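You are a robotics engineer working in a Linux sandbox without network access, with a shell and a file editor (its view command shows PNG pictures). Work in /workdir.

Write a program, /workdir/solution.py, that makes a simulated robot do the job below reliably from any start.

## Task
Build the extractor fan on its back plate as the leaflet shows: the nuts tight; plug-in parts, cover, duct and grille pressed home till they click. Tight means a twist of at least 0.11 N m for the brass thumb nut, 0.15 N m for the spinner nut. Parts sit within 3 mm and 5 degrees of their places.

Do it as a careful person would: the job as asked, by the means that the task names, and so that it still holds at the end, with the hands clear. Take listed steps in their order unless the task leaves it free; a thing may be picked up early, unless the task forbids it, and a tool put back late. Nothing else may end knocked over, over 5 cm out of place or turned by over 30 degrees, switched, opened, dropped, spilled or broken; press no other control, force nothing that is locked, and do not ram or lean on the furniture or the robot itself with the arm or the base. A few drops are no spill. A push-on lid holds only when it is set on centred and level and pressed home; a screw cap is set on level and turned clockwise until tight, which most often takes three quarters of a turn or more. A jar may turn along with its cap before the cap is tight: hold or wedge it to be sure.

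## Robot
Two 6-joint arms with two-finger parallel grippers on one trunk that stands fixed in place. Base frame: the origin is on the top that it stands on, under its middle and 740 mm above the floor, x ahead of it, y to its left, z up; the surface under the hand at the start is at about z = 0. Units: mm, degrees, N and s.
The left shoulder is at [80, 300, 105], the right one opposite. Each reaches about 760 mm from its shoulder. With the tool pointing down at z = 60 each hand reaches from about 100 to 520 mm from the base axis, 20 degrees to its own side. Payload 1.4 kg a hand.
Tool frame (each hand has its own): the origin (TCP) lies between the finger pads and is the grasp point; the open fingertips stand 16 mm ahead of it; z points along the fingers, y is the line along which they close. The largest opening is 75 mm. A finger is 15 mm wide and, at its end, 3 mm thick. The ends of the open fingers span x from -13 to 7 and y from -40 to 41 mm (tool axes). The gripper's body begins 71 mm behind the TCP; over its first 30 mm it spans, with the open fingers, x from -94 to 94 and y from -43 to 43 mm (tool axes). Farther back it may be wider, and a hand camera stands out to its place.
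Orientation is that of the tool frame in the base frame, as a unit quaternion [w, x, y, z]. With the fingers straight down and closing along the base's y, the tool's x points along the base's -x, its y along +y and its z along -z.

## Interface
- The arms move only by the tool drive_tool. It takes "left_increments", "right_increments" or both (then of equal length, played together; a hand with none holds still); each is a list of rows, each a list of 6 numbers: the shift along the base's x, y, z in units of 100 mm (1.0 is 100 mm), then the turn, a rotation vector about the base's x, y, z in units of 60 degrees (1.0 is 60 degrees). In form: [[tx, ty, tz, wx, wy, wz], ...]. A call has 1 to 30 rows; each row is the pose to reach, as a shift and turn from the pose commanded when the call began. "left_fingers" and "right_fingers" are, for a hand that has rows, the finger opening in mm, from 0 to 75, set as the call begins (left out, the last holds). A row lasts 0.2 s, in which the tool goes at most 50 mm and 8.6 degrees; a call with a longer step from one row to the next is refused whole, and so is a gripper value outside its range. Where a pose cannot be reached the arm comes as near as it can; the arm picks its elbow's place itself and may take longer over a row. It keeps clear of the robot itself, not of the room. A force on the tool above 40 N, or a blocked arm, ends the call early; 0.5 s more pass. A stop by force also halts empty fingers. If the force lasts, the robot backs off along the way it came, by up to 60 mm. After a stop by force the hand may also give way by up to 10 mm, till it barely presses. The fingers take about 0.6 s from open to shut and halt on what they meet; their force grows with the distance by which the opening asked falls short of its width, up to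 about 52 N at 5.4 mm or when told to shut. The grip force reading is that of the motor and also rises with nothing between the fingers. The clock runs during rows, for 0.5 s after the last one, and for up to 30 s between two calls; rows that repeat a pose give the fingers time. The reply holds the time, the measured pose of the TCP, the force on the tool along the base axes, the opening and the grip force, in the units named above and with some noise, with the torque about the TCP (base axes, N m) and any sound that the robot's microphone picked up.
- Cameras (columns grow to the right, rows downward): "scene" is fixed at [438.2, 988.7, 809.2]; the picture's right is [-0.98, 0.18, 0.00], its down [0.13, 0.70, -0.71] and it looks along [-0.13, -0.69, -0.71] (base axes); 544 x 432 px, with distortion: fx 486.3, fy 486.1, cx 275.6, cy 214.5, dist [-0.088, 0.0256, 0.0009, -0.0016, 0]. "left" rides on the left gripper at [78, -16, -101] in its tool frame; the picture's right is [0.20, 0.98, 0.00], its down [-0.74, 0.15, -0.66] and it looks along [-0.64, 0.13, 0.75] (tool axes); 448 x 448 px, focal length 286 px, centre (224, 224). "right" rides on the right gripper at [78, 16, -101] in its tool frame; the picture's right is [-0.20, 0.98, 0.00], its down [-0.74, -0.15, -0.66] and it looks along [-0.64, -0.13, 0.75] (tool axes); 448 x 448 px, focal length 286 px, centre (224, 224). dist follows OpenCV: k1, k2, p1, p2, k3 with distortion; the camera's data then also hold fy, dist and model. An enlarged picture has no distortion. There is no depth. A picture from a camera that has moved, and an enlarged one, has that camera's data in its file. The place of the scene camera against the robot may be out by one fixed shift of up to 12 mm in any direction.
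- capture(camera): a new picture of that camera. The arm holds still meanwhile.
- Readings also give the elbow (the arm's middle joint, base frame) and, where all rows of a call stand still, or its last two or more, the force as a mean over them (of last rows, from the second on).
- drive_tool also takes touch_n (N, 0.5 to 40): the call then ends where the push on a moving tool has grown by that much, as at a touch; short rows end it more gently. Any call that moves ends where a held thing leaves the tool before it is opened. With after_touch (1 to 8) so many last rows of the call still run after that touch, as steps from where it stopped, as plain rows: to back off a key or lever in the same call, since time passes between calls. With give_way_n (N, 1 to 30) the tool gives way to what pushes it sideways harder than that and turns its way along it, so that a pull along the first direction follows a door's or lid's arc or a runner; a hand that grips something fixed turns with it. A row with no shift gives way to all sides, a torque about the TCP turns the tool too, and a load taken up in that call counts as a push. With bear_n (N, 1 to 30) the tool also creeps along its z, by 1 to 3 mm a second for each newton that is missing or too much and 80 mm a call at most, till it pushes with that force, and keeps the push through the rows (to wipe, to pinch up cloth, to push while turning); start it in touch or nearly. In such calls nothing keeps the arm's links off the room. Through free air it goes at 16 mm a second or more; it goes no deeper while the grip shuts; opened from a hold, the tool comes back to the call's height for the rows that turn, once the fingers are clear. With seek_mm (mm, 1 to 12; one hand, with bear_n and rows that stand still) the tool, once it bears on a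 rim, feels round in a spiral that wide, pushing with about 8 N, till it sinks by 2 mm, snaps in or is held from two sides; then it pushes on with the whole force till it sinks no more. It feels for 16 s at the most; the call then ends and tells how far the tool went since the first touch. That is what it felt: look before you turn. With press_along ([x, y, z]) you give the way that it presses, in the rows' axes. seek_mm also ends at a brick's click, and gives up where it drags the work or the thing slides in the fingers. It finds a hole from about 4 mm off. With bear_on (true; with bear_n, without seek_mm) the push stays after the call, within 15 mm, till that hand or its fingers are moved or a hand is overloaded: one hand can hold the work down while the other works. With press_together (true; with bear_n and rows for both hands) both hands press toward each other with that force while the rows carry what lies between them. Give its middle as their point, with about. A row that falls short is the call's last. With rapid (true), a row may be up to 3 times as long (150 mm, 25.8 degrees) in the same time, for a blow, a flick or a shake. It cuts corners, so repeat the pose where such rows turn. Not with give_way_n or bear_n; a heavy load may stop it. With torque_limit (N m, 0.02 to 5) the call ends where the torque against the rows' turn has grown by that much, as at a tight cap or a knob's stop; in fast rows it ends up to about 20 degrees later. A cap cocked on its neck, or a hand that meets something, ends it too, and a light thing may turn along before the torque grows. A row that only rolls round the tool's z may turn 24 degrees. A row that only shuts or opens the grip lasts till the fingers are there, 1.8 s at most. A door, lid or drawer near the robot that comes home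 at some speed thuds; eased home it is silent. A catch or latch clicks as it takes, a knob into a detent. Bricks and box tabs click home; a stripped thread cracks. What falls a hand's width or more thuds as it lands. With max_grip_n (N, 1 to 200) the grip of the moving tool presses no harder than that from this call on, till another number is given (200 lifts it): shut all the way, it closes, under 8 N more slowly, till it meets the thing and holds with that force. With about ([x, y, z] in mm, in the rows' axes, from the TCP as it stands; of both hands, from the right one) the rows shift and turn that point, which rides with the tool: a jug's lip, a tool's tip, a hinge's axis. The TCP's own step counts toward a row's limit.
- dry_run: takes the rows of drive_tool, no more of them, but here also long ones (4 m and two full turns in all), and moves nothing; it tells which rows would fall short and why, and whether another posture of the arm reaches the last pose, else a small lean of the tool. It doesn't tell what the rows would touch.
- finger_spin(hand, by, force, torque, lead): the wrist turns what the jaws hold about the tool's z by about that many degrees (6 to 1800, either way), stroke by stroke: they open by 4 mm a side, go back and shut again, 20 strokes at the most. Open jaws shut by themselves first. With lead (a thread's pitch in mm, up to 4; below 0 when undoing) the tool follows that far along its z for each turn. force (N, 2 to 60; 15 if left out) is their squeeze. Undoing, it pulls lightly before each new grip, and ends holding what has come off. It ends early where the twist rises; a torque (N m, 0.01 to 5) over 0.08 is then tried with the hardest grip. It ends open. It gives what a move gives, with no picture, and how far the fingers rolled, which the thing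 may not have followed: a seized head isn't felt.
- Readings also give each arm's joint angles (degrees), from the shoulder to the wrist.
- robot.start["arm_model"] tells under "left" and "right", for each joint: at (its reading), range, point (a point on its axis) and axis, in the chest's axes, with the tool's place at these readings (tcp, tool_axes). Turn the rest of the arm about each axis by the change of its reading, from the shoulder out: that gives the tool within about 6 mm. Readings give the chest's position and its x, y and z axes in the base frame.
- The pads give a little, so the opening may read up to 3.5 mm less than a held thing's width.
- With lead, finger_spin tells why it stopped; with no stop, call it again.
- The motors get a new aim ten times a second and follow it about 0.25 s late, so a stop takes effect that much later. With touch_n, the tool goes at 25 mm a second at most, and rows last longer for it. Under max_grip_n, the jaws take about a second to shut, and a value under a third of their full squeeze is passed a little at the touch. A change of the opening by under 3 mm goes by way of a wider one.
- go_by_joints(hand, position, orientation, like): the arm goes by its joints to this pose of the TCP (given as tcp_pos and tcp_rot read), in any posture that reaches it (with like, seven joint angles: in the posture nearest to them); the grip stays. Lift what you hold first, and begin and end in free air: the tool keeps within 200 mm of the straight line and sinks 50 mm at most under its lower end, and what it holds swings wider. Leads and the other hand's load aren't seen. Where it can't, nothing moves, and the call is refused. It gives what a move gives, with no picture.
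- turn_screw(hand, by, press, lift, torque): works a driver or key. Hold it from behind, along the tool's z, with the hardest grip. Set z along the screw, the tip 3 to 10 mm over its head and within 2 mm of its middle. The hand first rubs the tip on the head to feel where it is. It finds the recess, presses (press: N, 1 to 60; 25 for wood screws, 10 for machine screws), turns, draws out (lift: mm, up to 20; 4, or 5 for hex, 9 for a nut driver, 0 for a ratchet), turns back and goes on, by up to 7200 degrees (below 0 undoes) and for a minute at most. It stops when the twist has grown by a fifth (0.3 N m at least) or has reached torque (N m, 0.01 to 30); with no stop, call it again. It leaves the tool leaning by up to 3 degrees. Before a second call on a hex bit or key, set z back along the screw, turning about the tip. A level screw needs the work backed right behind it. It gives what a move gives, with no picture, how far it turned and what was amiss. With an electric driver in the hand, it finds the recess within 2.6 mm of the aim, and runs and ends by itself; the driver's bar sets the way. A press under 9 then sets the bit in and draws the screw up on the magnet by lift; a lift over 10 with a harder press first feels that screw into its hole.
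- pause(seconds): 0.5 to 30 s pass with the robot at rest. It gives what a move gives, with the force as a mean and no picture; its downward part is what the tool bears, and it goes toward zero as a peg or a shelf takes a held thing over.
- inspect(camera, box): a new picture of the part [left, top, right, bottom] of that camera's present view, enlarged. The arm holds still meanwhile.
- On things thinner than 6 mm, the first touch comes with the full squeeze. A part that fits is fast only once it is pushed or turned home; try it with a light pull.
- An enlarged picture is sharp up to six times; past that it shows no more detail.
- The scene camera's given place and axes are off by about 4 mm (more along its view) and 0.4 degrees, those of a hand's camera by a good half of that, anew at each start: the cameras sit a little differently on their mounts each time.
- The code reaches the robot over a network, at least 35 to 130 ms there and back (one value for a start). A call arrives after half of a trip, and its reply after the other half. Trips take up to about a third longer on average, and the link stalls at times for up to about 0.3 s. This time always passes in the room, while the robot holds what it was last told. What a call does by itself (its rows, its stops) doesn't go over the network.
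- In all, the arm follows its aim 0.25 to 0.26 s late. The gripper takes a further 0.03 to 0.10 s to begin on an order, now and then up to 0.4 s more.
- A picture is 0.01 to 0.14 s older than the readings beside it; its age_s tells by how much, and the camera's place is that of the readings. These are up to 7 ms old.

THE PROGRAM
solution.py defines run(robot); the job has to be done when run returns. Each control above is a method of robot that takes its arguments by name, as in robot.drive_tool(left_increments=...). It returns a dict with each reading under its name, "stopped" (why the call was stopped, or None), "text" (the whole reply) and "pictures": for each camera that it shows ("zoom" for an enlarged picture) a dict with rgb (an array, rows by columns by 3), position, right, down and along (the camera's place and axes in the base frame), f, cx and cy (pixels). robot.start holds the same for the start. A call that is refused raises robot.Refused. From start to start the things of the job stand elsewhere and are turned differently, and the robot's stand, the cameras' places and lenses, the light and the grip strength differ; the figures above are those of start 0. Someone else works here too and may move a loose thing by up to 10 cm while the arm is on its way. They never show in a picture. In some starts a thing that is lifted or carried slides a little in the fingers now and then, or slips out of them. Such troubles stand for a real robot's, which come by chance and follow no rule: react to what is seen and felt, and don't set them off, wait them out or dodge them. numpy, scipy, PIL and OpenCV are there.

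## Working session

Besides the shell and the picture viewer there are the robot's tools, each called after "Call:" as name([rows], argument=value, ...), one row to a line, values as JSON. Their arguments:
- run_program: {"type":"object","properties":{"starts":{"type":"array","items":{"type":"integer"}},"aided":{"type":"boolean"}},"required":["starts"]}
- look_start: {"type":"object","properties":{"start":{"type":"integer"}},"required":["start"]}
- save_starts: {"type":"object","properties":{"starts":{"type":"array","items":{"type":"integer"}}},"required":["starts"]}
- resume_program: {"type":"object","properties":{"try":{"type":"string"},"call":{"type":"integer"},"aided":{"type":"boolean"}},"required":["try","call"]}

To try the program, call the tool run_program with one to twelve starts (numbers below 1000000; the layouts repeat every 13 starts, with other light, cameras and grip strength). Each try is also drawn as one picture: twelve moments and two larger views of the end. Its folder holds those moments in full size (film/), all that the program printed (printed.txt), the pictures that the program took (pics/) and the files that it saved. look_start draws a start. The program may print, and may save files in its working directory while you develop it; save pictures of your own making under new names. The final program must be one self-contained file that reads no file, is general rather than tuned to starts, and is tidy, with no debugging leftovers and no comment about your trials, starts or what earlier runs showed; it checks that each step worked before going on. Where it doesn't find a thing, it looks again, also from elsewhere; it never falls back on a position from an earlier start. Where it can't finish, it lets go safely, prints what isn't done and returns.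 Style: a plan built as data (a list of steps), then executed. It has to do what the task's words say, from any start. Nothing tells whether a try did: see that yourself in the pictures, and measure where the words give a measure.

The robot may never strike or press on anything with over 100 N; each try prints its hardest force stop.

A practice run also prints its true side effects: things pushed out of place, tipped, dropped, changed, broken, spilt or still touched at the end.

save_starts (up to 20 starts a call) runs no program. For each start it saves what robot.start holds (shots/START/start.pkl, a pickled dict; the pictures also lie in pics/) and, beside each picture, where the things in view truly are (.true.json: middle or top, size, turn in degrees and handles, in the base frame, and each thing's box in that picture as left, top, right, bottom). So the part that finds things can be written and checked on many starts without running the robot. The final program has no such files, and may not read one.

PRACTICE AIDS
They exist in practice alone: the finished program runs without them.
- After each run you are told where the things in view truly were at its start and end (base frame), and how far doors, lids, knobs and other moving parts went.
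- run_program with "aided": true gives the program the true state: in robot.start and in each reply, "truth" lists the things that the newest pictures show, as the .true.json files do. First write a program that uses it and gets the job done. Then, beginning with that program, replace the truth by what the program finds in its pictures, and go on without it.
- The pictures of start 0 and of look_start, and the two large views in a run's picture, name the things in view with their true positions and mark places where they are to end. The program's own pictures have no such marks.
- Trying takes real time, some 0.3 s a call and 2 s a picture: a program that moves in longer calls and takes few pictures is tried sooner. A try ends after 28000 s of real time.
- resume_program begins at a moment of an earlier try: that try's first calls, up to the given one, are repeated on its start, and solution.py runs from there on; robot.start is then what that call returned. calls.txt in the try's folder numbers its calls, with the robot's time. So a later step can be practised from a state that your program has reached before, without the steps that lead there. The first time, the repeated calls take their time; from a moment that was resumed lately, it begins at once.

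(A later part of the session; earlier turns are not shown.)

```bash
cd /workdir && cat src/h_grips.py src/i_bench.py src/k_handling.py
```

```text
# ---------------------------------------------------------------------------------------------- grips

@dataclass
class Hold:
    """A place to grip a part: where the fingertips' middle goes, the way they close (an azimuth) and the width.

    Fingers that come askew by some degrees turn the part by so much as they shut. A curved wall settles in the
    middle of the pads, which lies some mm `aside` of their tips.
    """
    at: tuple
    azimuth: float
    width: float
    cost: float = 0.0
    skew: float = 0.0
    aside: float = 0.0


def all_round(height, width):
    return [Hold((0, 0, height), azimuth, width) for azimuth in range(0, 360, 12)]


def across_box(height, along_x, along_y):
    return [Hold((0, 0, height), azimuth, along_y if azimuth % 180 else along_x) for azimuth in range(0, 360, 90)]


@dataclass(eq=False)
class Kind:
    """A kind of part, with its weight in N. It looks the same after a turn by `period` degrees (0: any turn)."""
    name: str
    count: int
    weight: float
    period: float
    hues: tuple
    holds: list

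    @property
    def model(self):
        return MODELS[self.name]

    @cached_property
    def bulk(self):
        """The side of a square that is about as large as the part looks."""
        grid = np.mgrid[-120:120:1.0, -120:120:1.0].reshape(2, -1).T
        eye = 3000 * unit(np.array([1.0, 0.5, 1.6]))
        rays = unit(grid @ np.linalg.svd(eye[None])[2][1:] - eye)
        return np.sqrt((cast([Body(self.model, np.eye(4))], eye, rays)[2] >= 0).sum())


KINDS = {kind.name: kind for kind in (
    Kind("grommet", 3, 0.0, 0, ("black", "grey"), all_round(2.5, 16)),
    Kind("motor", 1, 1.5, 120, ("black", "grey", "wood"), all_round(18, 42)),
    Kind("thumb nut", 3, 0.2, 0, ("yellow", "wood"), all_round(13, 17)),
    Kind("damp sensor", 1, 0.1, 180, ("black", "grey"), across_box(12, 20, 18)),
    Kind("timer", 1, 0.1, 180, ("red",), across_box(14, 28, 16)),
    Kind("capacitor", 1, 0.1, 0, ("yellow", "wood"), all_round(15, 18)),
    Kind("cover", 1, 0.5, 180, ("grey",), [Hold((0, y, 33 if skew else 20), azimuth, 44, abs(y) / 3 + abs(skew), skew)
                                           for y, azimuth, skew in product(range(-48, 49, 12), (0, 180), (0, -12, 12, -24, 24))]),
    Kind("impeller", 1, 0.4, 60, ("blue",), all_round(19.5, 38.5)),
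    Kind("spinner nut", 1, 0.1, 0, ("grey",), all_round(3, 26)),
    Kind("duct", 1, 1.2, 0, ("grey",), [Hold(61 * heading(azimuth) + 74 * Z, azimuth + flip, 3, aside=-5)
                                        for azimuth in range(0, 360, 12) for flip in (0, 180)]),
    Kind("grille", 1, 0.5, 0, ("grey",), all_round(12.5, 34.5)))}


@dataclass(eq=False)
class Part:
    """A part and its pose: in the base frame when loose, the tool's when held, and the plate's when fitted."""
    kind: Kind
    T: np.ndarray
    merit: float = 0.0

    def body(self, frame=np.eye(4), unsure=False):
        return Body(self.kind.model, frame @ self.T, unsure)


def backed(T, by):
    return T @ pose((0, 0, -by))


@dataclass(eq=False)
class Grip:
    """The tool's pose in a part's frame, and how far back along the fingers its approach begins."""
    kind: Kind
    T: np.ndarray
    tilt: float
    width: float
    back: float
    cost: float
    askew: np.ndarray

    @property
    def opening(self):
        return round(np.clip(self.width + 16 + abs(yaw_of(self.askew)), 32, 75))

    def on(self, T, back=0.0):
        """The pose of the open hand at a part that stands at T, or so far back along the fingers."""
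        return backed(T @ self.askew @ self.T, back)

    @cached_property
    def fits(self):
        """Whether the open hand is clear of the part itself."""
        hand, T = hand_model(self.opening), self.on(np.eye(4))
        return min(self.kind.model.distance(carry(T, hand.cloud)).min(),
                   hand.distance(carry(inverse(T), self.kind.model.cloud)).min()) > 1.2


TILTS = (0, 8, -8, 15, -15, 24, -24, 31, -31, 38, -38, 44, -44, 50, -50, -56, -62)


@lru_cache(None)
def grips_of(kind):
    """The grips of a kind of part, the upright ones first. A grip is tilted about the line along which it closes."""
    grips = []
    for hold in kind.holds:
        for tilt in TILTS:
            R = turn(Z * (hold.azimuth - 90)) @ turn(Y * tilt) @ DOWN
            tcp = np.array(hold.at, float) - R @ (hold.aside, 0, TIP - 4)
            tcp[2] += hold.at[2] - min((tcp + R @ (x, 0, TIP))[2] for x in (FINGER[0][1], 7))
            back = min(kind.model.high[2] - hold.at[2] + 15, 38) / -R[2, 2]
            askew = pose(hold.at, turn(Z * hold.skew)) @ inverse(pose(hold.at))
            grips.append(Grip(kind, pose(tcp, R), tilt, hold.width, back, abs(tilt) + hold.cost, askew))
    return sorted(grips, key=lambda grip: grip.cost)


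# ---------------------------------------------------------------------------------------------- bench

# Where the leaflet, and where any part, may stand as long as it has not been found.
FAR_SIDE = Body(Model([block((365, 1000), (-800, 800), (0, 300), GREY, step=99)]), np.eye(4))
LOW_AIR = Body(Model([block((-300, 1000), (-800, 800), (0, 95), GREY, step=99)]), np.eye(4))
CELLS = np.array([(x, y, 10.0) for x in range(-30, 781, 30) for y in range(-480, 721, 30)])


def around(point, spread):
    """A weight for each cell that falls off with the distance from a point."""
    return np.exp(-0.5 * (norm((CELLS - point)[:, :2]) / spread) ** 2)


class Trouble(Exception):
    """A step did not work out."""


class Bench:
    """What is known of the table and the things on it, and the moves between them."""

    def __init__(self, robot):
        self.robot = robot
        self.arms = self.left, self.right = Arm(robot, "left"), Arm(robot, "right")
        self.gauge = Gauge(self.arms)
        self.plate = self.work = self.leaflet = None
        self.loose, self.fitted = [], []
        self.unknown, self.unseen = [FAR_SIDE, LOW_AIR], np.ones(len(CELLS))

    def fixtures(self):
        bodies = [Body(MAST, np.eye(4), True)] + [Body(ARM_FOOT, pose(arm.ideal.base), True) for arm in self.arms]
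        return bodies + ([] if self.leaflet is None else [Body(LEAFLET, self.leaflet, True)])

    def assembly(self, unsure=False):
        if self.plate is None:
            return []
        return [Body(PLATE, self.plate, unsure)] + [part.body(self.plate, unsure) for part in self.fitted]

    def scenery(self, but=(), unsure=False):
        return self.fixtures() + self.assembly(unsure) + [part.body(unsure=unsure) for part in self.loose if part not in but]

    def other(self, arm):
        return self.right if arm is self.left else self.left

    def space(self, arm, opening=None, but=(), loaded=True):
        other = self.other(arm)
        return Space(arm, self.scenery(but) + self.unknown, arm_balls(other.chain, other.q),
                     arm.opening if opening is None else opening, arm.held.body() if loaded and arm.held else None)

    def way(self, arm, goal, fingers=0):
        """A clear path to some joint angles, by way of the parked posture if need be; or None."""
        space = self.space(arm, max(arm.opening, fingers))
        path = space.route(arm.q, goal)
        if path is None:
            legs = space.route(arm.q, PARKED), space.route(PARKED, goal)
            path = None if None in legs else legs[0] + legs[1]
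        return path

    def check_hold(self, arm):
        """Makes sure that the held part is still between the fingers."""
        if arm.held and arm.opening < 1.2:
            name, arm.held = arm.held.kind.name, None
            self.unseen = np.maximum(self.unseen, 3 * around(arm.tool[:3, 3], 80))
            raise Trouble(f"the {name} has slipped out of the fingers")

    def check_move(self, arm, stopped):
        if stopped:
            arm.rest(1.0)
        self.check_hold(arm)
        if stopped:
            raise Trouble(f"the {arm.name} arm was stopped: {stopped}")

    def travel(self, arm, goal, fingers=None):
        """Moves an arm through free air to some joint angles."""
        path = None if goal is None else self.way(arm, goal, fingers or 0)
        if path is None:
            raise Trouble(f"the {arm.name} arm has no clear way")
        arm.anchor()
        self.check_move(arm, arm.follow(path, fingers=fingers))

    def slide(self, arm, goal, speed=12.0):
        """Moves the tool straight to a pose."""
        path = arm.line(goal)
        if path is None:
            raise Trouble(f"the {arm.name} arm cannot reach")
        self.check_move(arm, arm.follow(path, speed))

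    def close_view(self, arm, points, least=75):
        """An enlarged picture of some points."""
        pixels = WIDE_F * (lambda p: p[:, :2] / np.maximum(p[:, 2:], 1))(carry(inverse(arm.camera), points)) + WIDE_SIZE / 2
        side = np.clip(np.ptp(pixels, axis=0).max() + 24, least, WIDE_SIZE)
        corner = np.clip((pixels.min(0) + pixels.max(0) - side) / 2, 0, WIDE_SIZE - side)
        return arm.picture([int(v) for v in (*corner, *(corner.astype(int) + int(side)))])

    def hand(self, arm):
        return Body(hand_model(round(arm.opening)), arm.tool, unsure=True)

    def park(self, arm):
        if abs(PARKED - arm.q).max() > 5:
            self.travel(arm, PARKED)


# ---------------------------------------------------------------------------------------------- handling

SLIPS = [np.array([x, 0, z, 0, swing, 0.0]) for x, z, swing in
         ((0, 0, 0), (0, 5, 0), (0, -4, 0), (5, 0, 0), (-5, 0, 0), (0, 0, 10), (0, 0, -10))]


def limit_cost(q):
    """Grows as joints come near their limits."""
    return np.maximum(0, 10 - room_of(q)).sum() + abs(q[5]) / 25


def way_cost(space, poses, least):
    """The cost of passing through some poses of the tool; infinite if one is out of reach or has too little room."""
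    joints = [space.arm.chain.solve(T, 3.0) for T in poses]
    if any(q is None for q in joints):
        return np.inf
    clear = np.inf
    for q in joints:
        clear = min(clear, space.measure(q)[0])
        if clear < least:
            return np.inf
    return max(limit_cost(q) for q in joints) + 40 / (clear + 1)


class Handler(Surveyor):
    """Picks parts up and puts them down."""

    def grip_cost(self, arm, part, grip, but=(), least=3.0):
        poses = [grip.on(part.T, grip.back * share) for share in (0, 0.5, 1)]
        return grip.cost + way_cost(self.space(arm, grip.opening, [part, *but], loaded=False), poses, least)

    def choose_grip(self, arm, part, onward=lambda grip: 0.0, but=()):
        """The best grip on a loose part, or None; onward tells the cost of what is to follow with a grip."""
        best, least = None, np.inf
        for grip in grips_of(part.kind):
            if grip.cost >= least:
                break
            if arm.chain.solve(grip.on(part.T)) is None or not grip.fits or grip.cost + onward(grip) >= least:
                continue
            cost = onward(grip) + self.grip_cost(arm, part, grip, but)
            if cost < least:
                best, least = grip, cost
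        if best:
            space = replace(self.space(arm, best.opening, but=[part, *but]), load=Body(part.kind.model, inverse(best.T)))
            if space.route(arm.chain.solve(best.on(part.T, best.back)), PARKED) is None:
                return None
        return best

    def choose_hand(self, part, but=()):
        """The arm that grips a part best, and its grip."""
        options = [(arm, self.choose_grip(arm, part, but=but)) for arm in self.arms]
        return min((option for option in options if option[1]), key=lambda option: option[1].cost, default=(None, None))

    def fit_held(self, arm, view, others, prior, spans, start=None):
        """Fits the held part to a picture. Gives its pose in the tool's frame, and the match."""
        tool, T = arm.tool, arm.held.T if start is None else start
        result = fit([view], arm.camera, [Body(arm.held.kind.model, tool @ T)], [self.hand(arm)] + others,
                     tool @ pose(T[:3, 3]), prior, spans)
        return inverse(tool) @ result.move @ tool @ T, result.match

    def watch_held(self, arm, view, others):
        """Follows the held part if it has slid or swung between the fingers."""
        self.check_hold(arm)
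        held = arm.held
        match = self.fit_held(arm, view, others, [0.01] * 6, [0.8])[1]
        if match < 0.7 * held.merit:
            T, better = max((self.fit_held(arm, view, others, [4, 1, 4, 0.5, 8, 0.5], [4, 2.5, 1.5, 1, 0.6], twist(start) @ held.T)
                             for start in SLIPS), key=lambda option: option[1])
            if better > max(0.75 * held.merit, match + 0.2):
                held.T, held.merit = T, better

    def held_view(self, arm):
        corners = arm.held.kind.model.corners
        return self.close_view(arm, carry(arm.tool @ arm.held.T, np.vstack([corners - 5, corners + 5])))

    def pick(self, arm, part, grip):
        """Grips a loose part and lifts it clear."""
        name = part.kind.name
        self.travel(arm, arm.chain.solve(grip.on(part.T, grip.back), 1.0), grip.opening)
        T, result = self.measure_loose(arm, part, 14)
        there = result.match > 0.55
        if there:
            part.T, part.merit = standing(*T[:2, 3], yaw_of(T if part.kind.period else part.T)), 1.0
        else:
            part.merit, self.unseen = LIKELY, np.maximum(self.unseen, 3 * around(part.T[:3, 3], 70))
        self.notice(self.look(arm))
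        if not there or part not in self.loose:
            raise Trouble(f"the {name} is not where it was")
        part.merit = 0.7
        if self.grip_cost(arm, part, grip, least=0.5) == np.inf:
            raise Trouble(f"there is no room to grip the {name}")
        T = shifted(part.T, Z * T[2, 3])
        self.slide(arm, shifted(grip.on(T), Z * 3))
        arm.lower(arm.trim(grip.on(T), np.array([0, 0, TIP - 4]), 0.6, lean=0.7, turn_within=1.0, above=2.0))
        arm.grip(grip.width + 3, 2)
        arm.grip(0, 4, max_grip_n=200)
        arm.hold = grip
        if not max(1.2, grip.width - 5) < arm.opening < grip.width + 3:
            part.merit, self.unseen = LIKELY, np.maximum(self.unseen, 3 * around(part.T[:3, 3], 50))
            self.let_go(arm, grip.opening)
            raise Trouble(f"the fingers have missed the {name}")
        arm.held = Part(part.kind, inverse(arm.tool) @ T @ grip.askew, 0.8)
        arm.held.T[1, 3] = inverse(grip.T)[1, 3]
        self.loose.remove(part)
        self.slide(arm, backed(arm.tool, grip.back))
        view, others = self.held_view(arm), self.scenery(unsure=True)
        arm.held.T, match = self.fit_held(arm, view, others, [3, 1.5, 2, 0.7, 1.5, 1.5], [4, 2.5, 1.5, 1, 0.6])
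        self.watch_held(arm, view, others)
        arm.held.merit = max(match, 0.5)

    def let_go(self, arm, opening):
        """Opens the fingers and draws them back."""
        arm.relax()
        arm.held = None
        arm.grip(max(arm.opening, arm.hold.width) + 1, 3)
        arm.grip(opening, 2)
        self.slide(arm, backed(arm.tool, arm.hold.back))

    def free_spots(self, kind):
        """Places on the table that both hands reach, the roomiest first."""
        spots = [np.array([x, y, 0.0]) for x in range(200, 421, 20) for y in range(-100, 161, 20)]
        things = self.scenery()
        room = [distance_to(things, spot + Z * np.array([[4.0], [20.0]]), limit=130) for spot in spots]
        merit = [min(r - kind.model.high[1], 70) - 0.4 * max(0, norm(s - self.left.chain.base) - 380)
                 - 0.2 * max(0, norm(s - self.right.chain.base) - 400) for s, r in zip(spots, room)]
        return [spots[k] for k in np.argsort(merit)[::-1] if room[k] > kind.model.high[1] + 15]

    def choose_spot(self, arm, suits):
        """The held part as it would stand on the best free spot where it suits."""
        held, grip = arm.held, arm.hold
        space = self.space(arm, grip.opening, loaded=False)
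        for spot in self.free_spots(held.kind)[:60]:
            places = [standing(*spot[:2], yaw) for yaw in range(0, 360, 15)]
            costs = [way_cost(space, [backed(T @ inverse(held.T), grip.back * s) for s in (0, 1)], 8.0) for T in places]
            for k in np.argsort(costs)[:4]:
                part = Part(held.kind, places[k], 0.7)
                if costs[k] < np.inf and suits(part):
                    return part
        raise Trouble(f"there is no free spot for the {held.kind.name}")

    def put_down(self, arm, suits=lambda part: True):
        """Stands the held part on a free spot where it suits."""
        held, grip = arm.held, arm.hold
        part = self.choose_spot(arm, suits)
        self.travel(arm, arm.chain.solve(backed(part.T @ inverse(held.T), grip.back), 1.0))
        self.watch_held(arm, self.held_view(arm), self.scenery(unsure=True))
        self.notice(self.look(arm))
        goal = part.T @ inverse(held.T)
        if way_cost(self.space(arm, grip.opening), [goal], 2.0) == np.inf:
            raise Trouble(f"the spot for the {held.kind.name} will not do")
        self.slide(arm, shifted(goal, Z * 3))
        arm.lower(arm.trim(shifted(goal, -2 * Z), held.T[:3, 3], 3.0, lean=1.0, turn_within=3.0, above=5.0))
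        self.check_hold(arm)
        rest = arm.tool @ held.T
        part.T = standing(*rest[:2, 3], yaw_of(rest))
        self.loose.append(part)
        self.let_go(arm, grip.opening)

    def bring_near(self, part, suits, patience=2):
        """Moves a loose part to a free spot where it suits; parts that are in the way of the hand go first."""
        self.park(self.left)
        arm, grip = self.choose_hand(part)
        if grip is None and patience:
            arm, grip = self.choose_hand(part, but=self.loose)
            for other in [other for other in self.loose if grip and other is not part]:
                if self.grip_cost(arm, part, grip, [rest for rest in self.loose if rest is not other]) == np.inf:
                    self.bring_near(other, lambda moved: norm(moved.T[:2, 3] - part.T[:2, 3]) > 150, patience - 1)
            arm, grip = self.choose_hand(part)
        if grip is None:
            raise Trouble(f"no hand can grip the {part.kind.name}")
        self.park(self.other(arm))
        self.pick(arm, part, grip)
        self.put_down(arm, suits)
        self.park(self.right)
```

```bash
cd /workdir && cat src/l_fitting.py src/m_plan.py
```

```text
# ---------------------------------------------------------------------------------------------- fitting

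@dataclass(eq=False)
class Step:
    """One part to fit, with its foot at a place in the plate's frame.

    It comes straight down from `start` mm over its seat, and meets its guide at `entry` mm. The guide belongs to
    the plate, or to the fitted part `onto`. Then it is laid, pressed till it clicks, or screwed down a thread of
    some length and pitch till it holds a twist (N m).
    """
    name: str
    at: tuple
    start: float
    entry: float
    finish: str
    onto: str = None
    thread: float = 0.0
    pitch: float = 1.0
    twist: float = 0.0

    @property
    def kind(self):
        return KINDS[self.name]

    @property
    def seat(self):
        return pose(self.at)


SCREW_TILT = -15  # A hand that leans so has its wrist over the nut, and turns it with the wrist alone.

WRIST_DRAG = 0.09  # N m that the wrist's own friction adds to a twist

# Where a part feels for its guide, along and across the camera's line of sight.
PROBES = ((0, 0), (0.8, 0), (-0.8, 0), (0, 0.8), (0, -0.8), (1.7, 0), (-1.7, 0))


def screw_yaw(T):
    """The turn about the vertical of a tool that leans as it does for screwing."""
    return yaw_of(T @ pose(R=turn(Y * SCREW_TILT) @ DOWN).T)


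class Fitter(Handler):
    """Brings parts home on the plate with the left hand. `work` is the plate's pose as that hand sees it just now."""

    def stroke_range(self, step, axis, grip):
        """The longest range of yaw, from its counter-clockwise end, through which a grip can turn a nut."""
        space = self.space(self.left, grip.width + 9, loaded=False)
        yaws = np.arange(0, 360, 4)
        free = [way_cost(space, [axis @ standing(0, 0, yaw - screw_yaw(grip.T), h) @ grip.T for h in (0, step.thread)], 2.5) < np.inf
                for yaw in yaws]
        lengths = [next(n for n in range(len(yaws)) if not free[k - n]) for k in range(len(yaws))]
        first = yaws[np.argmax(lengths)]
        return first, first - 4 * (max(lengths) - 1)

    def seating(self, step):
        """A function that gives, for a grip, the least cost of fitting the part with it and the part's pose for that."""
        known = {}
        if step.finish == "screw":
            leaning = next(grip for grip in grips_of(step.kind) if grip.tilt == SCREW_TILT)
            first, last = self.stroke_range(step, self.plate @ step.seat, leaning)

        def cost_of(T, grip):
            key = (T[:3].round(1) + 0.0).tobytes()
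            if key not in known:
                poses = [shifted(self.plate @ T, Z * h) for h in (0, step.entry, step.start)]
                known[key] = way_cost(self.space(self.left, grip.width + 8, loaded=False),
                                      poses + [backed(poses[0], grip.back)], 1.5)
            return known[key]

        @lru_cache(None)
        def best(grip):
            seats = [step.seat @ standing(0, 0, yaw) for yaw in np.arange(0, 360, step.kind.period or 12)]
            if step.finish == "screw":
                seats = [seat for seat in seats
                         if grip.tilt == SCREW_TILT and (first - screw_yaw(seat @ grip.T)) % 360 < first - last]
            if abs(grip.tilt) > 31 or abs(yaw_of(grip.askew)) > 1:
                seats = []
            return min(((cost_of(seat @ grip.T, grip), seat) for seat in seats), key=lambda option: option[0],
                       default=(np.inf, None))

        return best

    def fetch(self, step):
        """Gets a part into the left hand, by way of a free spot if need be. Gives the pose that it is to have."""
        seating = self.seating(step)

        def direct(part):
            return self.choose_grip(self.left, part, lambda grip: seating(grip)[0])

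        for _ in range(3):
            parts = self.find(step.kind)
            self.park(self.right)
            for part in parts:
                grip = direct(part)
                if grip:
                    self.pick(self.left, part, grip)
                    return seating(grip)[1]
            self.bring_near(min(parts, key=lambda part: min(norm(part.T[:3, 3] - arm.chain.base) for arm in self.arms)), direct)
        raise Trouble(f"the left hand cannot take the {step.name}")

    def sight(self, step, seat, doubt):
        """Fits the plate, whose place is in doubt by so many mm, to new pictures. Gives the pictures."""
        arm = self.left
        corners, entry = step.kind.model.corners, self.work @ seat @ pose(Z * step.entry)
        points = carry(entry, corners * (1, 1, 0)), carry(arm.tool @ arm.held.T if arm.held else self.work @ seat, corners)
        views = [arm.picture(), self.close_view(arm, np.vstack(points))]
        found = fit(views, arm.camera, [Body(PLATE, self.work)], self.hiding() + [part.body(self.work, True) for part in self.fitted],
                    entry, doubt * np.repeat([1, 0.27], 3), [2 * doubt, 1.5, 1.2, 0.8])
        if found.match > 0.55:
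            self.work = found.move @ self.work
        if arm.held:
            self.watch_held(arm, views[1], [Body(PLATE, self.work)] + [part.body(self.work) for part in self.fitted])
        return views

    def hiding(self):
        arm = self.left
        return [self.hand(arm)] + [part.body(unsure=True) for part in self.loose] + ([arm.held.body(arm.tool, True)] if arm.held else [])

    def fit_fitted(self, part, views, doubt):
        """Fits a part on the plate to some pictures. Gives its pose in the plate's frame, and the fit."""
        rest = [Body(PLATE, self.work)] + [other.body(self.work) for other in self.fitted if other is not part]
        found = fit(views, self.left.camera, [part.body(self.work)], self.hiding() + rest, self.work @ part.T, doubt, [2, 1.2, 0.8])
        return inverse(self.work) @ found.move @ self.work @ part.T, found

    def over(self, seat, height):
        """The tool's pose at which the held part stands at a height over a seat; a round part may keep its turn."""
        held, seat = self.left.held, self.work @ seat
        yaw = 0 if held.kind.period else yaw_of(inverse(seat) @ self.left.tool @ held.T)
        return seat @ standing(0, 0, yaw, height) @ inverse(held.T)

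    def height(self, seat):
        return (inverse(self.work @ seat) @ self.left.tool @ self.left.held.T)[2, 3]

    def bear_down(self, seat, height, force):
        """Pushes the held part toward a height over its seat."""
        arm = self.left
        goal = arm.chain.solve(self.over(seat, height), -1.0)
        if goal is None:
            raise Trouble(f"the {arm.held.kind.name} cannot be pushed down")
        self.check_move(arm, arm.push(goal, -force * Z, arm.held.T[:3, 3], 4 + int(abs(self.height(seat) - height) / 4)))

    def approach(self, step, seat):
        """Brings the held part close over its guide. Gives its seat, which follows the part that it goes onto."""
        arm, self.work = self.left, self.plate
        self.travel(arm, arm.chain.solve(shifted(self.plate @ seat, Z * step.start) @ inverse(arm.held.T), 0.5))
        views = self.sight(step, seat, 2.0)
        for guide in (part for part in self.fitted if part.kind.name == step.onto):
            T, found = self.fit_fitted(guide, views, [0.7, 0.7, 0.1, 0.1, 0.1, 1.0])
            if found.match > 0.5 and found.count > 60:
                guide.T = T
            seat = shifted(seat, (guide.T[:3, 3] - seat[:3, 3]) * (1, 1, 0))
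        if step.start > step.entry + 20:
            self.slide(arm, self.over(seat, step.entry + 14), 10.0)
            self.sight(step, seat, 1.5)
        return seat

    def sink(self, step, seat):
        """Pushes the held part down from the mouth of its guide. Gives whether it went as far as it should."""
        if step.finish == "press":
            for force in (4, 8, 12, 17, 24):
                if self.left.clicks or force > 12 and self.height(seat) > step.entry - 3:
                    break
                self.bear_down(seat, 0, force)
            return self.left.clicks > 0
        for height in sorted({max(step.entry - 8, step.thread), step.thread}, reverse=True):
            self.bear_down(seat, height, 3)
            if self.height(seat) > height + 1 + step.entry / 5:
                return False
        return True

    def insert(self, step, seat):
        """Sets the held part into its guide and pushes it down; where it stands on the rim, it tries a little aside."""
        arm, arm.clicks = self.left, 0
        sight = unit(carry(inverse(self.work), arm.camera[:3, 3]) * (1, 1, 0) - seat[:3, 3] * (1, 1, 0))
        for along, across in PROBES:
            aim = shifted(seat, along * sight + across * np.cross(Z, sight))
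            self.slide(arm, self.over(aim, step.entry + 5), 8.0)
            for _ in range(2):
                self.sight(step, seat, 0.8)
                shoulder = arm.trim(self.over(aim, step.entry), arm.held.T[:3, 3], 0.25, above=4.0)
            arm.lower(shoulder + 1.3)
            if self.sink(step, seat):
                return
            arm.relax()
        self.slide(arm, self.over(seat, step.start), 8.0)
        raise Trouble(f"the {step.name} does not go in")

    def screw(self, step, seat):
        """Turns the held nut down by long strokes, gripped too lightly to do harm, and tightens it by short, firm ones."""
        arm, grip, axis = self.left, self.left.hold, self.work @ pose(seat[:3, 3])
        opening, (first, last) = grip.width + 9, self.stroke_range(step, axis, grip)
        arm.held = None

        def yaw():
            return first + 30 - (first + 30 - screw_yaw(inverse(axis) @ arm.tool)) % 360

        def stroke(end, spin, fingers, wait=4, **options):
            """Turns the hand about the nut. Gives how far it turned clockwise, and the twist that it ended with."""
            start, height = yaw(), max(0, step.thread - step.pitch * turned / 360)
            path = [arm.chain.solve(axis @ standing(0, 0, angle - screw_yaw(grip.T), height) @ grip.T, -1.0)
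                    for angle in np.linspace(start, end, int(abs(end - start) / 4) + 2)]
            path = [q + arm.strain(-1.5 * Z * (fingers == 0), np.zeros(3), q) for q in path if q is not None]
            rows = arm.rows_along(path, 50, spin)
            if arm.drive(path[:1] * wait + rows + rows[-1:] * 2, fingers, **options):
                arm.grip(opening)
                arm.anchor()
            return start - yaw(), arm.reply["left_moment"][2] - WRIST_DRAG

        turned, due, misses, twists = 0, 360 * step.thread / step.pitch - 15, 0, []
        while turned < 720 * step.thread / step.pitch and misses < 3:
            if turned < due - 10:
                by, twist = stroke(max(last, yaw() - due + turned), 7.4, 0, max_grip_n=3800 * step.twist / grip.width)
                due, twists = turned if twist > 0.7 * step.twist else due, []
            else:
                by, twist = stroke(yaw() - (5 if twists and twists[-1] > step.twist else 10), 3, 0, 0 if twists else 6, max_grip_n=200)
                twists.append(twist)
            turned += by
            held = abs(arm.opening - grip.width) < 5
            if held and twists and (twist > 2 * step.twist or len(twists) > 4 and min(twists[-5:]) > 1.3 * step.twist):
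                return
            if len(twists) > 7 and max(twists[-4:]) < 0.6 * step.twist:
                due = turned + 180
            if not held:
                due, misses = turned, misses + 1
            if not held or yaw() < last + (10 if twists else 40):
                stroke(first, 11, opening, rapid=True)
                twists = []
        self.let_go(arm, opening)
        raise Trouble(f"the {step.name} does not get tight")

    def confirm(self, step, part):
        """Looks whether a part that has been let go sits in its place."""
        self.fitted.append(part)
        views = self.sight(step, part.T, 1.5)
        T, found = self.fit_fitted(part, views, [1, 1, 1, 0.5, 0.5, 3])

    def install(self, step):
        arm = self.left
        seat = self.approach(step, self.fetch(step))
        self.insert(step, seat)
        part = Part(step.kind, standing(*seat[:2, 3], yaw_of(inverse(self.work) @ arm.tool @ arm.held.T), seat[2, 3]))
        if step.finish == "screw":
            self.screw(step, seat)
        self.let_go(arm, arm.hold.width + 9)
        self.confirm(step, part)

    def empty_hands(self):
        for arm in self.arms:
            if arm.held:
                self.put_down(arm)

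    def carry_out(self, step):
        """Fits one part; after a mishap it starts afresh."""
        for _ in range(10):
            try:
                self.empty_hands()
                return self.install(step)
            except (Trouble, self.robot.Refused) as trouble:
                print(f"{step.name}: {trouble}")
        raise Trouble(f"the {step.name} cannot be fitted")

    def withdraw(self):
        """Puts down what is held, and takes the hands away from the work."""
        for action in (self.empty_hands, self.empty_hands, lambda: self.park(self.left), lambda: self.park(self.right)):
            try:
                action()
            except (Trouble, self.robot.Refused) as trouble:
                print(trouble)


# ---------------------------------------------------------------------------------------------- the job

PLAN = [
    *(Step("grommet", stud + DECK * Z, 35, 25, "lay") for stud in STUDS),
    Step("motor", (0, 0, DECK + 2), 33, 15, "lay"),
    *(Step("thumb nut", stud + (DECK + 13) * Z, 24, 12, "screw", thread=6, pitch=1.0, twist=0.11) for stud in STUDS),
    Step("damp sensor", (SOCKET_X, -40, DECK), 18, 6.3, "press"),
    Step("timer", (SOCKET_X, 0, DECK), 18, 6.3, "press"),
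    Step("capacitor", (SOCKET_X, 40, DECK), 18, 6.3, "press"),
    Step("cover", (SOCKET_X, 0, DECK), 42, 4.6, "press"),
    Step("impeller", (0, 0, DECK + 38), 51, 42, "lay", onto="motor"),
    Step("spinner nut", (0, 0, DECK + 68), 21, 12, "screw", onto="motor", thread=7, pitch=1.25, twist=0.15),
    Step("duct", (0, 0, DECK), 96, 6, "press"),
    Step("grille", (0, 0, DECK + 84.2), 18, 7.8, "press"),
]


def run(robot):
    fitter, left_to_do = Fitter(robot), list(PLAN)
    try:
        fitter.survey()
        while left_to_do:
            fitter.carry_out(left_to_do[0])
            print("fitted:", left_to_do.pop(0).name)
    except (Trouble, robot.Refused) as trouble:
        print(f"Stopped: {trouble}. Not done: {', '.join(step.name for step in left_to_do)}.")
    fitter.withdraw()
```

```bash
cd /workdir && for s in 2 7; do echo "== $s"; grep -v "    look" runs/035_start$s/log.txt | cut -c1-190 | awk '/SURVEY/{p=1} p' | grep -v "stroke\|reply" | head -75; done
```

```text
== 2
  233 SURVEY 12 looks 11 sightings; plate [389.6 133.6] -134.9 leaflet (array([ 599.8, -117.7]), np.float64(-130.1)) capa(77,16|0.69) cove(274,-255|0.77) damp(160,-117|0.68) duct(603,219|0.9
  233 STEP 0 grommet
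  242   pick left grommet [258. 236.] tilt -8 skew 0
  250    loose grommet m 0.95 71 moved [-1.1  0.9  0.7  0.   0.   0.1] d002
  250     notice pic 26 + damp sensor(594,417|0.30) -
  261     trim 9 pulses, off [ 1.4 -0.6  2.7 -0.6 -0.9  0.4]
  267    held w 14.5 m 1.00 off [-1.3  0.4 -0.9 -0.2 -0.9  0.4] d003
  272    sight m 0.92 825 jump [-0.8  0.  -2.2] held 1.00 rel [ 0.6  0.6 35.5] lean [0.1 0.2] yaw 0.7 d004
  274    sight m 0.90 800 jump [-0.4 -0.2 -0.4] held 0.99 rel [-0.1  0.6 29.3] lean [0.1 0.2] yaw 0.7 d005
  279     trim 5 pulses, off [ 0.6 -0.3  4.2  0.  -0.1 -0.2]
  279    sight m 0.91 802 jump [-0.1  0.4 -0.1] held 0.99 rel [ 0.9 -0.3 29.3] lean [-0.1 -0.1] yaw 0.4 d006
  281     trim 1 pulses, off [ 0.8 -0.5  4.4 -0.1 -0.1  0.1]
  284    push to 17 3 N -> rel [-0.5 -0.3  8. ] F [5.8, -3.3, 1.5] clicks 0 w 14.4
  287    push to 0.0 3 N -> rel [-0.6 -0.5 -0.9] F [4.7, -3.0, 9.0] clicks 0 w 14.4
  293    sight m 0.92 827 jump [0.  0.1 0.2] d007
  293    fitted? grommet m 0.99 128 off [ 0.3 -0.6  0.   0.1  0.   0. ] sd [0.3 0.1 0.4 0.5 0.5 3. ]
  293 PRINT fitted: grommet
  293 STEP 1 grommet
  293   pick left grommet [537.  87.] tilt -15 skew 0
  298    loose grommet m 1.00 52 moved [-2.6  1.6 -2.8  0.   0.  -0.6] d008
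  314     trim 13 pulses, off [ 0.2 -0.4  1.5 -0.3  0.1 -0.3]
  320    held w 14.1 m 0.99 off [-0.5  0.5 -2.3 -0.4 -1.1 -0.1] d009
  327    sight m 0.86 926 jump [-1.1  0.7 -1.4] held 0.98 rel [ 0.5  0.9 36. ] lean [ 0.2 -0.1] yaw 0.2 d010
  329    sight m 0.84 882 jump [ 0.   0.  -0.2] held 0.96 rel [ 0.3  0.3 30.4] lean [ 0.1 -0.1] yaw 0.2 d011
  336     trim 7 pulses, off [ 0.5 -0.3  2.5  0.1 -0.3 -0.1]
  336    sight m 0.86 868 jump [ 0.3 -0.4 -0.2] held 0.96 rel [ 0.   0.2 27.7] lean [ 0.  -0.3] yaw 0.2 d012
  337     trim 1 pulses, off [ 0.3  0.   2.7  0.  -0.3  0. ]
  341    push to 17 3 N -> rel [-0.8 -0.5 13.5] F [0.2, -0.4, 2.2] clicks 0 w 14.1
  344    push to 0.0 3 N -> rel [-0.4 -0.8  0.1] F [3.7, -1.1, 9.3] clicks 0 w 14.1
  349    sight m 0.86 752 jump [-0.1 -0.1  0.2] d013
  349    fitted? grommet m 0.96 102 off [ 0.  -0.6  0.3  0.1 -0.1  0. ] sd [0.4 0.2 0.4 0.5 0.5 3. ]
  349 PRINT fitted: grommet
  349 STEP 2 grommet
  356   pick left grommet [690. 338.] tilt -38 skew 0
  361    loose grommet m 0.00 67 moved [43.5 -8.7 -0.1  0.   0.   0. ] d014
  361     notice pic 48 + grommet(721,293|0.93) - grommet(690,338|0.00)
  361 TROUBLE Trouble('the grommet is not where it was') ['install', 'fetch', 'bring_near', 'pick']
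  361 PRINT grommet: the grommet is not where it was
  361 STEP 2 grommet
  366   pick left duct [603. 219.] tilt 15 skew 0
  375    loose duct m 0.89 164 moved [-0.5 -1.4 -3.1  0.3  0.  -1.3] d015
  382     trim 3 pulses, off [ 0.1 -0.3  1.9  0.4 -0.1  0.6]
  388    WATCH m 0.17 best 0.26 moved [0. 0. 0. 0. 0. 0.] d016
  388    held w 1.6 m 0.50 off [-1.9 -1.6  1.1 -1.1 -0.4 -0.5] d017
  388   put_down left duct
  388 TROUBLE Trouble('there is no free spot for the duct') ['install', 'fetch', 'bring_near', 'bring_near', 'put_down', 'choose_spot']
  388 PRINT grommet: there is no free spot for the duct
  388   put_down left duct
  388 PRINT grommet: there is no free spot for the duct
  388   put_down left duct
  388 PRINT grommet: there is no free spot for the duct
  388   put_down left duct
  388 PRINT grommet: there is no free spot for the duct
  388   put_down left duct
  388 PRINT grommet: there is no free spot for the duct
  388   put_down left duct
  388 PRINT grommet: there is no free spot for the duct
  388   put_down left duct
  388 PRINT grommet: there is no free spot for the duct
  388   put_down left duct
  388 PRINT grommet: there is no free spot for the duct
  388   put_down left duct
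  388 PRINT grommet: there is no free spot for the duct
  388 PRINT Stopped: the grommet cannot be fitted. Not done: grommet, motor, thumb nut, thumb nut.
  388   put_down left duct
  388 PRINT there is no free spot for the duct
  388 CRASH Traceback (most recent call last):
  File "/workdir/runs/035_start2/S_src.py", line 2077, in withdraw
    action()
    ~~~~~~^^
  File "/workdir/dev/wrap.py", line 11, in <lambda>
    setattr(cls,name,lambda *a,**k:f(old,*a,**k)); return f
                                   ~^^^^^^^^^^^^
  File "/workdir/dev/wrap.py", line 109, in _
    old(b)
== 7
  180 SURVEY 12 looks 11 sightings; plate [424.9  98.6] -134.8 leaflet (array([ 630.8, -166.2]), np.float64(-138.4)) capa(151,-120|0.66) cove(241,-69|0.81) damp(315,-312|0.80) duct(666,217|0
  180 STEP 0 grommet
  180   pick left grommet [259. 128.] tilt -15 skew 0
  187    loose grommet m 1.00 71 moved [ 0.6 -1.1  0.6  0.   0.   0.2] d001
  193     trim 2 pulses, off [ 0.5 -0.7  1.8  0.   0.1  0. ]
  199    held w 14.7 m 1.00 off [-2.4 -0.3 -2.5 -0.1 -1.8  0.1] d002
  204    sight m 0.91 802 jump [0.9 0.3 0. ] held 1.00 rel [-2.8 -0.4 33.7] lean [-0.1 -0.3] yaw 0.3 d003
  206    sight m 0.91 771 jump [-0.4 -0.4 -0.2] held 1.00 rel [ 0.3  1.8 30.8] lean [-0.1  0. ] yaw 0.7 d004
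  210     trim 3 pulses, off [ 0.4 -0.2  5.   0.  -0.2 -0.1]
  210    sight m 0.91 769 jump [-0.5 -0.8 -0.1] held 1.00 rel [ 0.8  0.6 30. ] lean [-0.2 -0.1] yaw 0.6 d005
  213     trim 3 pulses, off [ 0.7 -0.5  5.2 -0.3 -0.1 -0.1]
  217    push to 17 3 N -> rel [-0.7  0.4 11.9] F [5.8, -3.3, 2.5] clicks 0 w 14.7
  220    push to 0.0 3 N -> rel [-0.6  0.5 -0.7] F [4.4, -2.2, 7.5] clicks 0 w 14.7
  225    sight m 0.89 829 jump [1.1 1.4 0.3] d006
  225    fitted? grommet m 0.99 128 off [ 0.3 -0.6 -0.1  0.2  0.   0.1] sd [0.3 0.2 0.4 0.5 0.5 3. ]
  225 PRINT fitted: grommet
  225 STEP 1 grommet
  225   pick left grommet [251. 229.] tilt 0 skew 0
  231    loose grommet m 1.00 67 moved [0.9 0.4 0.9 0.  0.  0.1] d007
  242     trim 7 pulses, off [ 1.  -0.4  2.7 -0.4 -0.2  0.5]
  248    held w 14.5 m 1.00 off [-0.7 -0.3 -0.9 -0.5 -1.1  0.5] d008
  254    sight m 0.87 707 jump [ 0.   0.1 -0.2] held 1.00 rel [-1.2 -1.5 35.3] lean [-0.2  0. ] yaw 0.8 d009
  256    sight m 0.89 656 jump [ 0.1 -0.3  0.2] held 1.00 rel [-1.1 -1.4 28.9] lean [0.  0.3] yaw 0.8 d010
  265     trim 8 pulses, off [ 0.3 -0.1  3.5 -0.4 -0.1  0.1]
  265    sight m 0.87 685 jump [ 0.   0.3 -0.3] held 1.00 rel [ 0.4  0.1 28.8] lean [-0.3  0. ] yaw 0.8 d011
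  266     trim 1 pulses, off [ 0.5 -0.3  3.9 -0.3 -0.2  0. ]
  270    push to 17 3 N -> rel [ 1.1 -1.1 10.2] F [2.6, -1.4, 2.0] clicks 0 w 14.5
  272    push to 0.0 3 N -> rel [ 0.1 -0.6 -0.2] F [1.5, -0.8, 8.8] clicks 0 w 14.5
  278    sight m 0.90 600 jump [0.3 0.4 0.2] d012
  278    fitted? grommet m 0.94 119 off [ 0.4 -0.3 -0.1  0.  -0.1 -0.1] sd [0.2 0.1 0.5 0.5 0.5 3. ]
  278 PRINT fitted: grommet
  278 STEP 2 grommet
  278   pick left grommet [391. 257.] tilt 0 skew 0
  287    loose grommet m 0.99 68 moved [1.  1.4 0.9 0.  0.  0.1] d013
  295     trim 4 pulses, off [ 0.3 -0.1  2.9  0.4 -0.2 -0.6]
  301    held w 13.7 m 1.00 off [-1.1 -0.4  0.2  0.4 -0.9 -0.4] d014
  305    sight m 0.89 847 jump [-0.2 -0.3  0. ] held 0.97 rel [-1.4  1.2 33.7] lean [0. 0.] yaw -0.7 d015
  308    sight m 0.90 847 jump [ 0.2 -0.3  0. ] held 0.97 rel [-0.2  0.2 30.5] lean [-0.1  0. ] yaw -0.7 d016
  316     trim 8 pulses, off [ 0.6 -0.2  5.4 -0.1 -0.2  0. ]
  316    sight m 0.90 851 jump [-0.2  0.3  0. ] held 0.97 rel [ 0.7 -0.6 30.4] lean [-0.3  0.1] yaw -0.8 d017
  316     trim 0 pulses, off [ 0.8 -0.5  5.4 -0.1 -0.3  0. ]
  321    push to 17 3 N -> rel [1.4 1.2 6.2] F [6.1, -3.7, 0.6] clicks 0 w 13.7
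  323    push to 0.0 3 N -> rel [ 0.1  0.3 -0.7] F [3.8, -1.5, 6.9] clicks 0 w 13.7
  329    sight m 0.94 821 jump [0.5 0.4 0. ] d018
  329    fitted? grommet m 0.95 109 off [ 0.  -0.6  0.   0.   0.1  0.1] sd [0.3 0.1 0.5 0.5 0.5 3. ]
  329 PRINT fitted: grommet
  329 STEP 3 motor
  329   pick left motor [509. -51.] tilt -31 skew 0
  335    loose motor m 0.62 609 moved [-1.  -0.7 -0.7  0.1  0.2  0. ] d019
  346     trim 7 pulses, off [-0.1 -0.6  1.9 -0.7  0.   0. ]
  352    WATCH m 0.53 best 0.53 moved [0. 0. 0. 0. 0. 0.] d020
  352    held w 41.0 m 0.54 off [ 1.9 -0.4  0.5 -0.4  1.   0. ] d021
  359    sight m 0.90 803 jump [1.1 0.6 0.1] held 0.49 rel [-0.4  5.2 30.4] lean [ 0.1 -1.1] yaw -0.9 d022
  361    sight m 0.90 629 jump [-0.3 -0.7  0.2] held 0.47 rel [ 1.7  3.1 17.7] lean [-0.3 -1. ] yaw -0.4 d023
  376     trim 14 pulses, off [ 0.1 -0.6  3.3 -0.3  0.2  0. ]
  376    sight m 0.90 661 jump [ 0.1  0.4 -0.2] held 0.47 rel [-0.9  0.3 18.5] lean [ 0.3 -0.3] yaw 0.0 d024
  381     trim 4 pulses, off [ 0.3 -0.4  3.4 -0.1  0.1  0.1]
  385    push to 7 3 N -> rel [0.  2.1 0.8] F [2.2, -1.0, 0.1] clicks 0 w 41.0
  386    push to 0.0 3 N -> rel [0.3 1.6 0. ] F [2.0, -2.4, 8.5] clicks 0 w 41.0
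  393    sight m 0.87 771 jump [-0.6 -0.5  0.2] d025
  393    fitted? motor m 0.68 983 off [ 0.7 -0.4  0.2  0.  -0.3  0.1] sd [0.  0.2 0.1 0.1 0.1 0.1]
  393 PRINT fitted: motor
  393 STEP 4 thumb nut
  393   pick left thumb nut [190. 131.] tilt -15 skew 0
  400    loose thumb nut m 0.90 131 moved [-1.8  0.5  1.5  0.  -0.1  0.2] d026
  412     trim 9 pulses, off [ 1.2 -1.   2.9 -0.3 -0.4  0.3]
  418    held w 14.8 m 0.78 off [-1.8 -0.6 -1.1  0.1 -1.1  0.7] d027
  423    sight m 0.91 511 jump [-0.4 -1.2 -0.3] held 0.69 rel [ 0.4  3.4 24.9] lean [-0.1 -0.1] yaw 0.6 d028
  426    sight m 0.94 465 jump [0.7 0.4 0. ] held 0.73 rel [-2.3  0.5 16.8] lean [ 0.4 -0.2] yaw 0.2 d029
  429     trim 3 pulses, off [ 0.7 -0.5  5.1 -0.1 -0.2  0. ]
  429    sight m 0.93 479 jump [0.3 0.7 0.1] held 0.70 rel [ 0.2 -1.2 17. ] lean [-0.2  0.2] yaw 0.2 d030
  431     trim 1 pulses, off [ 0.5 -0.3  5.   0.1 -0.3  0.1]
  435    push to 6 3 N -> rel [-1.6  1.3  6.5] F [7.9, -4.1, 6.7] clicks 0 w 14.8
  640    sight m 0.90 434 jump [0.4 0.2 0.2] d031
  640    fitted? thumb nut m 0.79 268 off [ 1.3 -0.4  0.7 -0.1 -0.1  0.1] sd [0.3 0.1 0.3 0.3 0.3 3. ]
```

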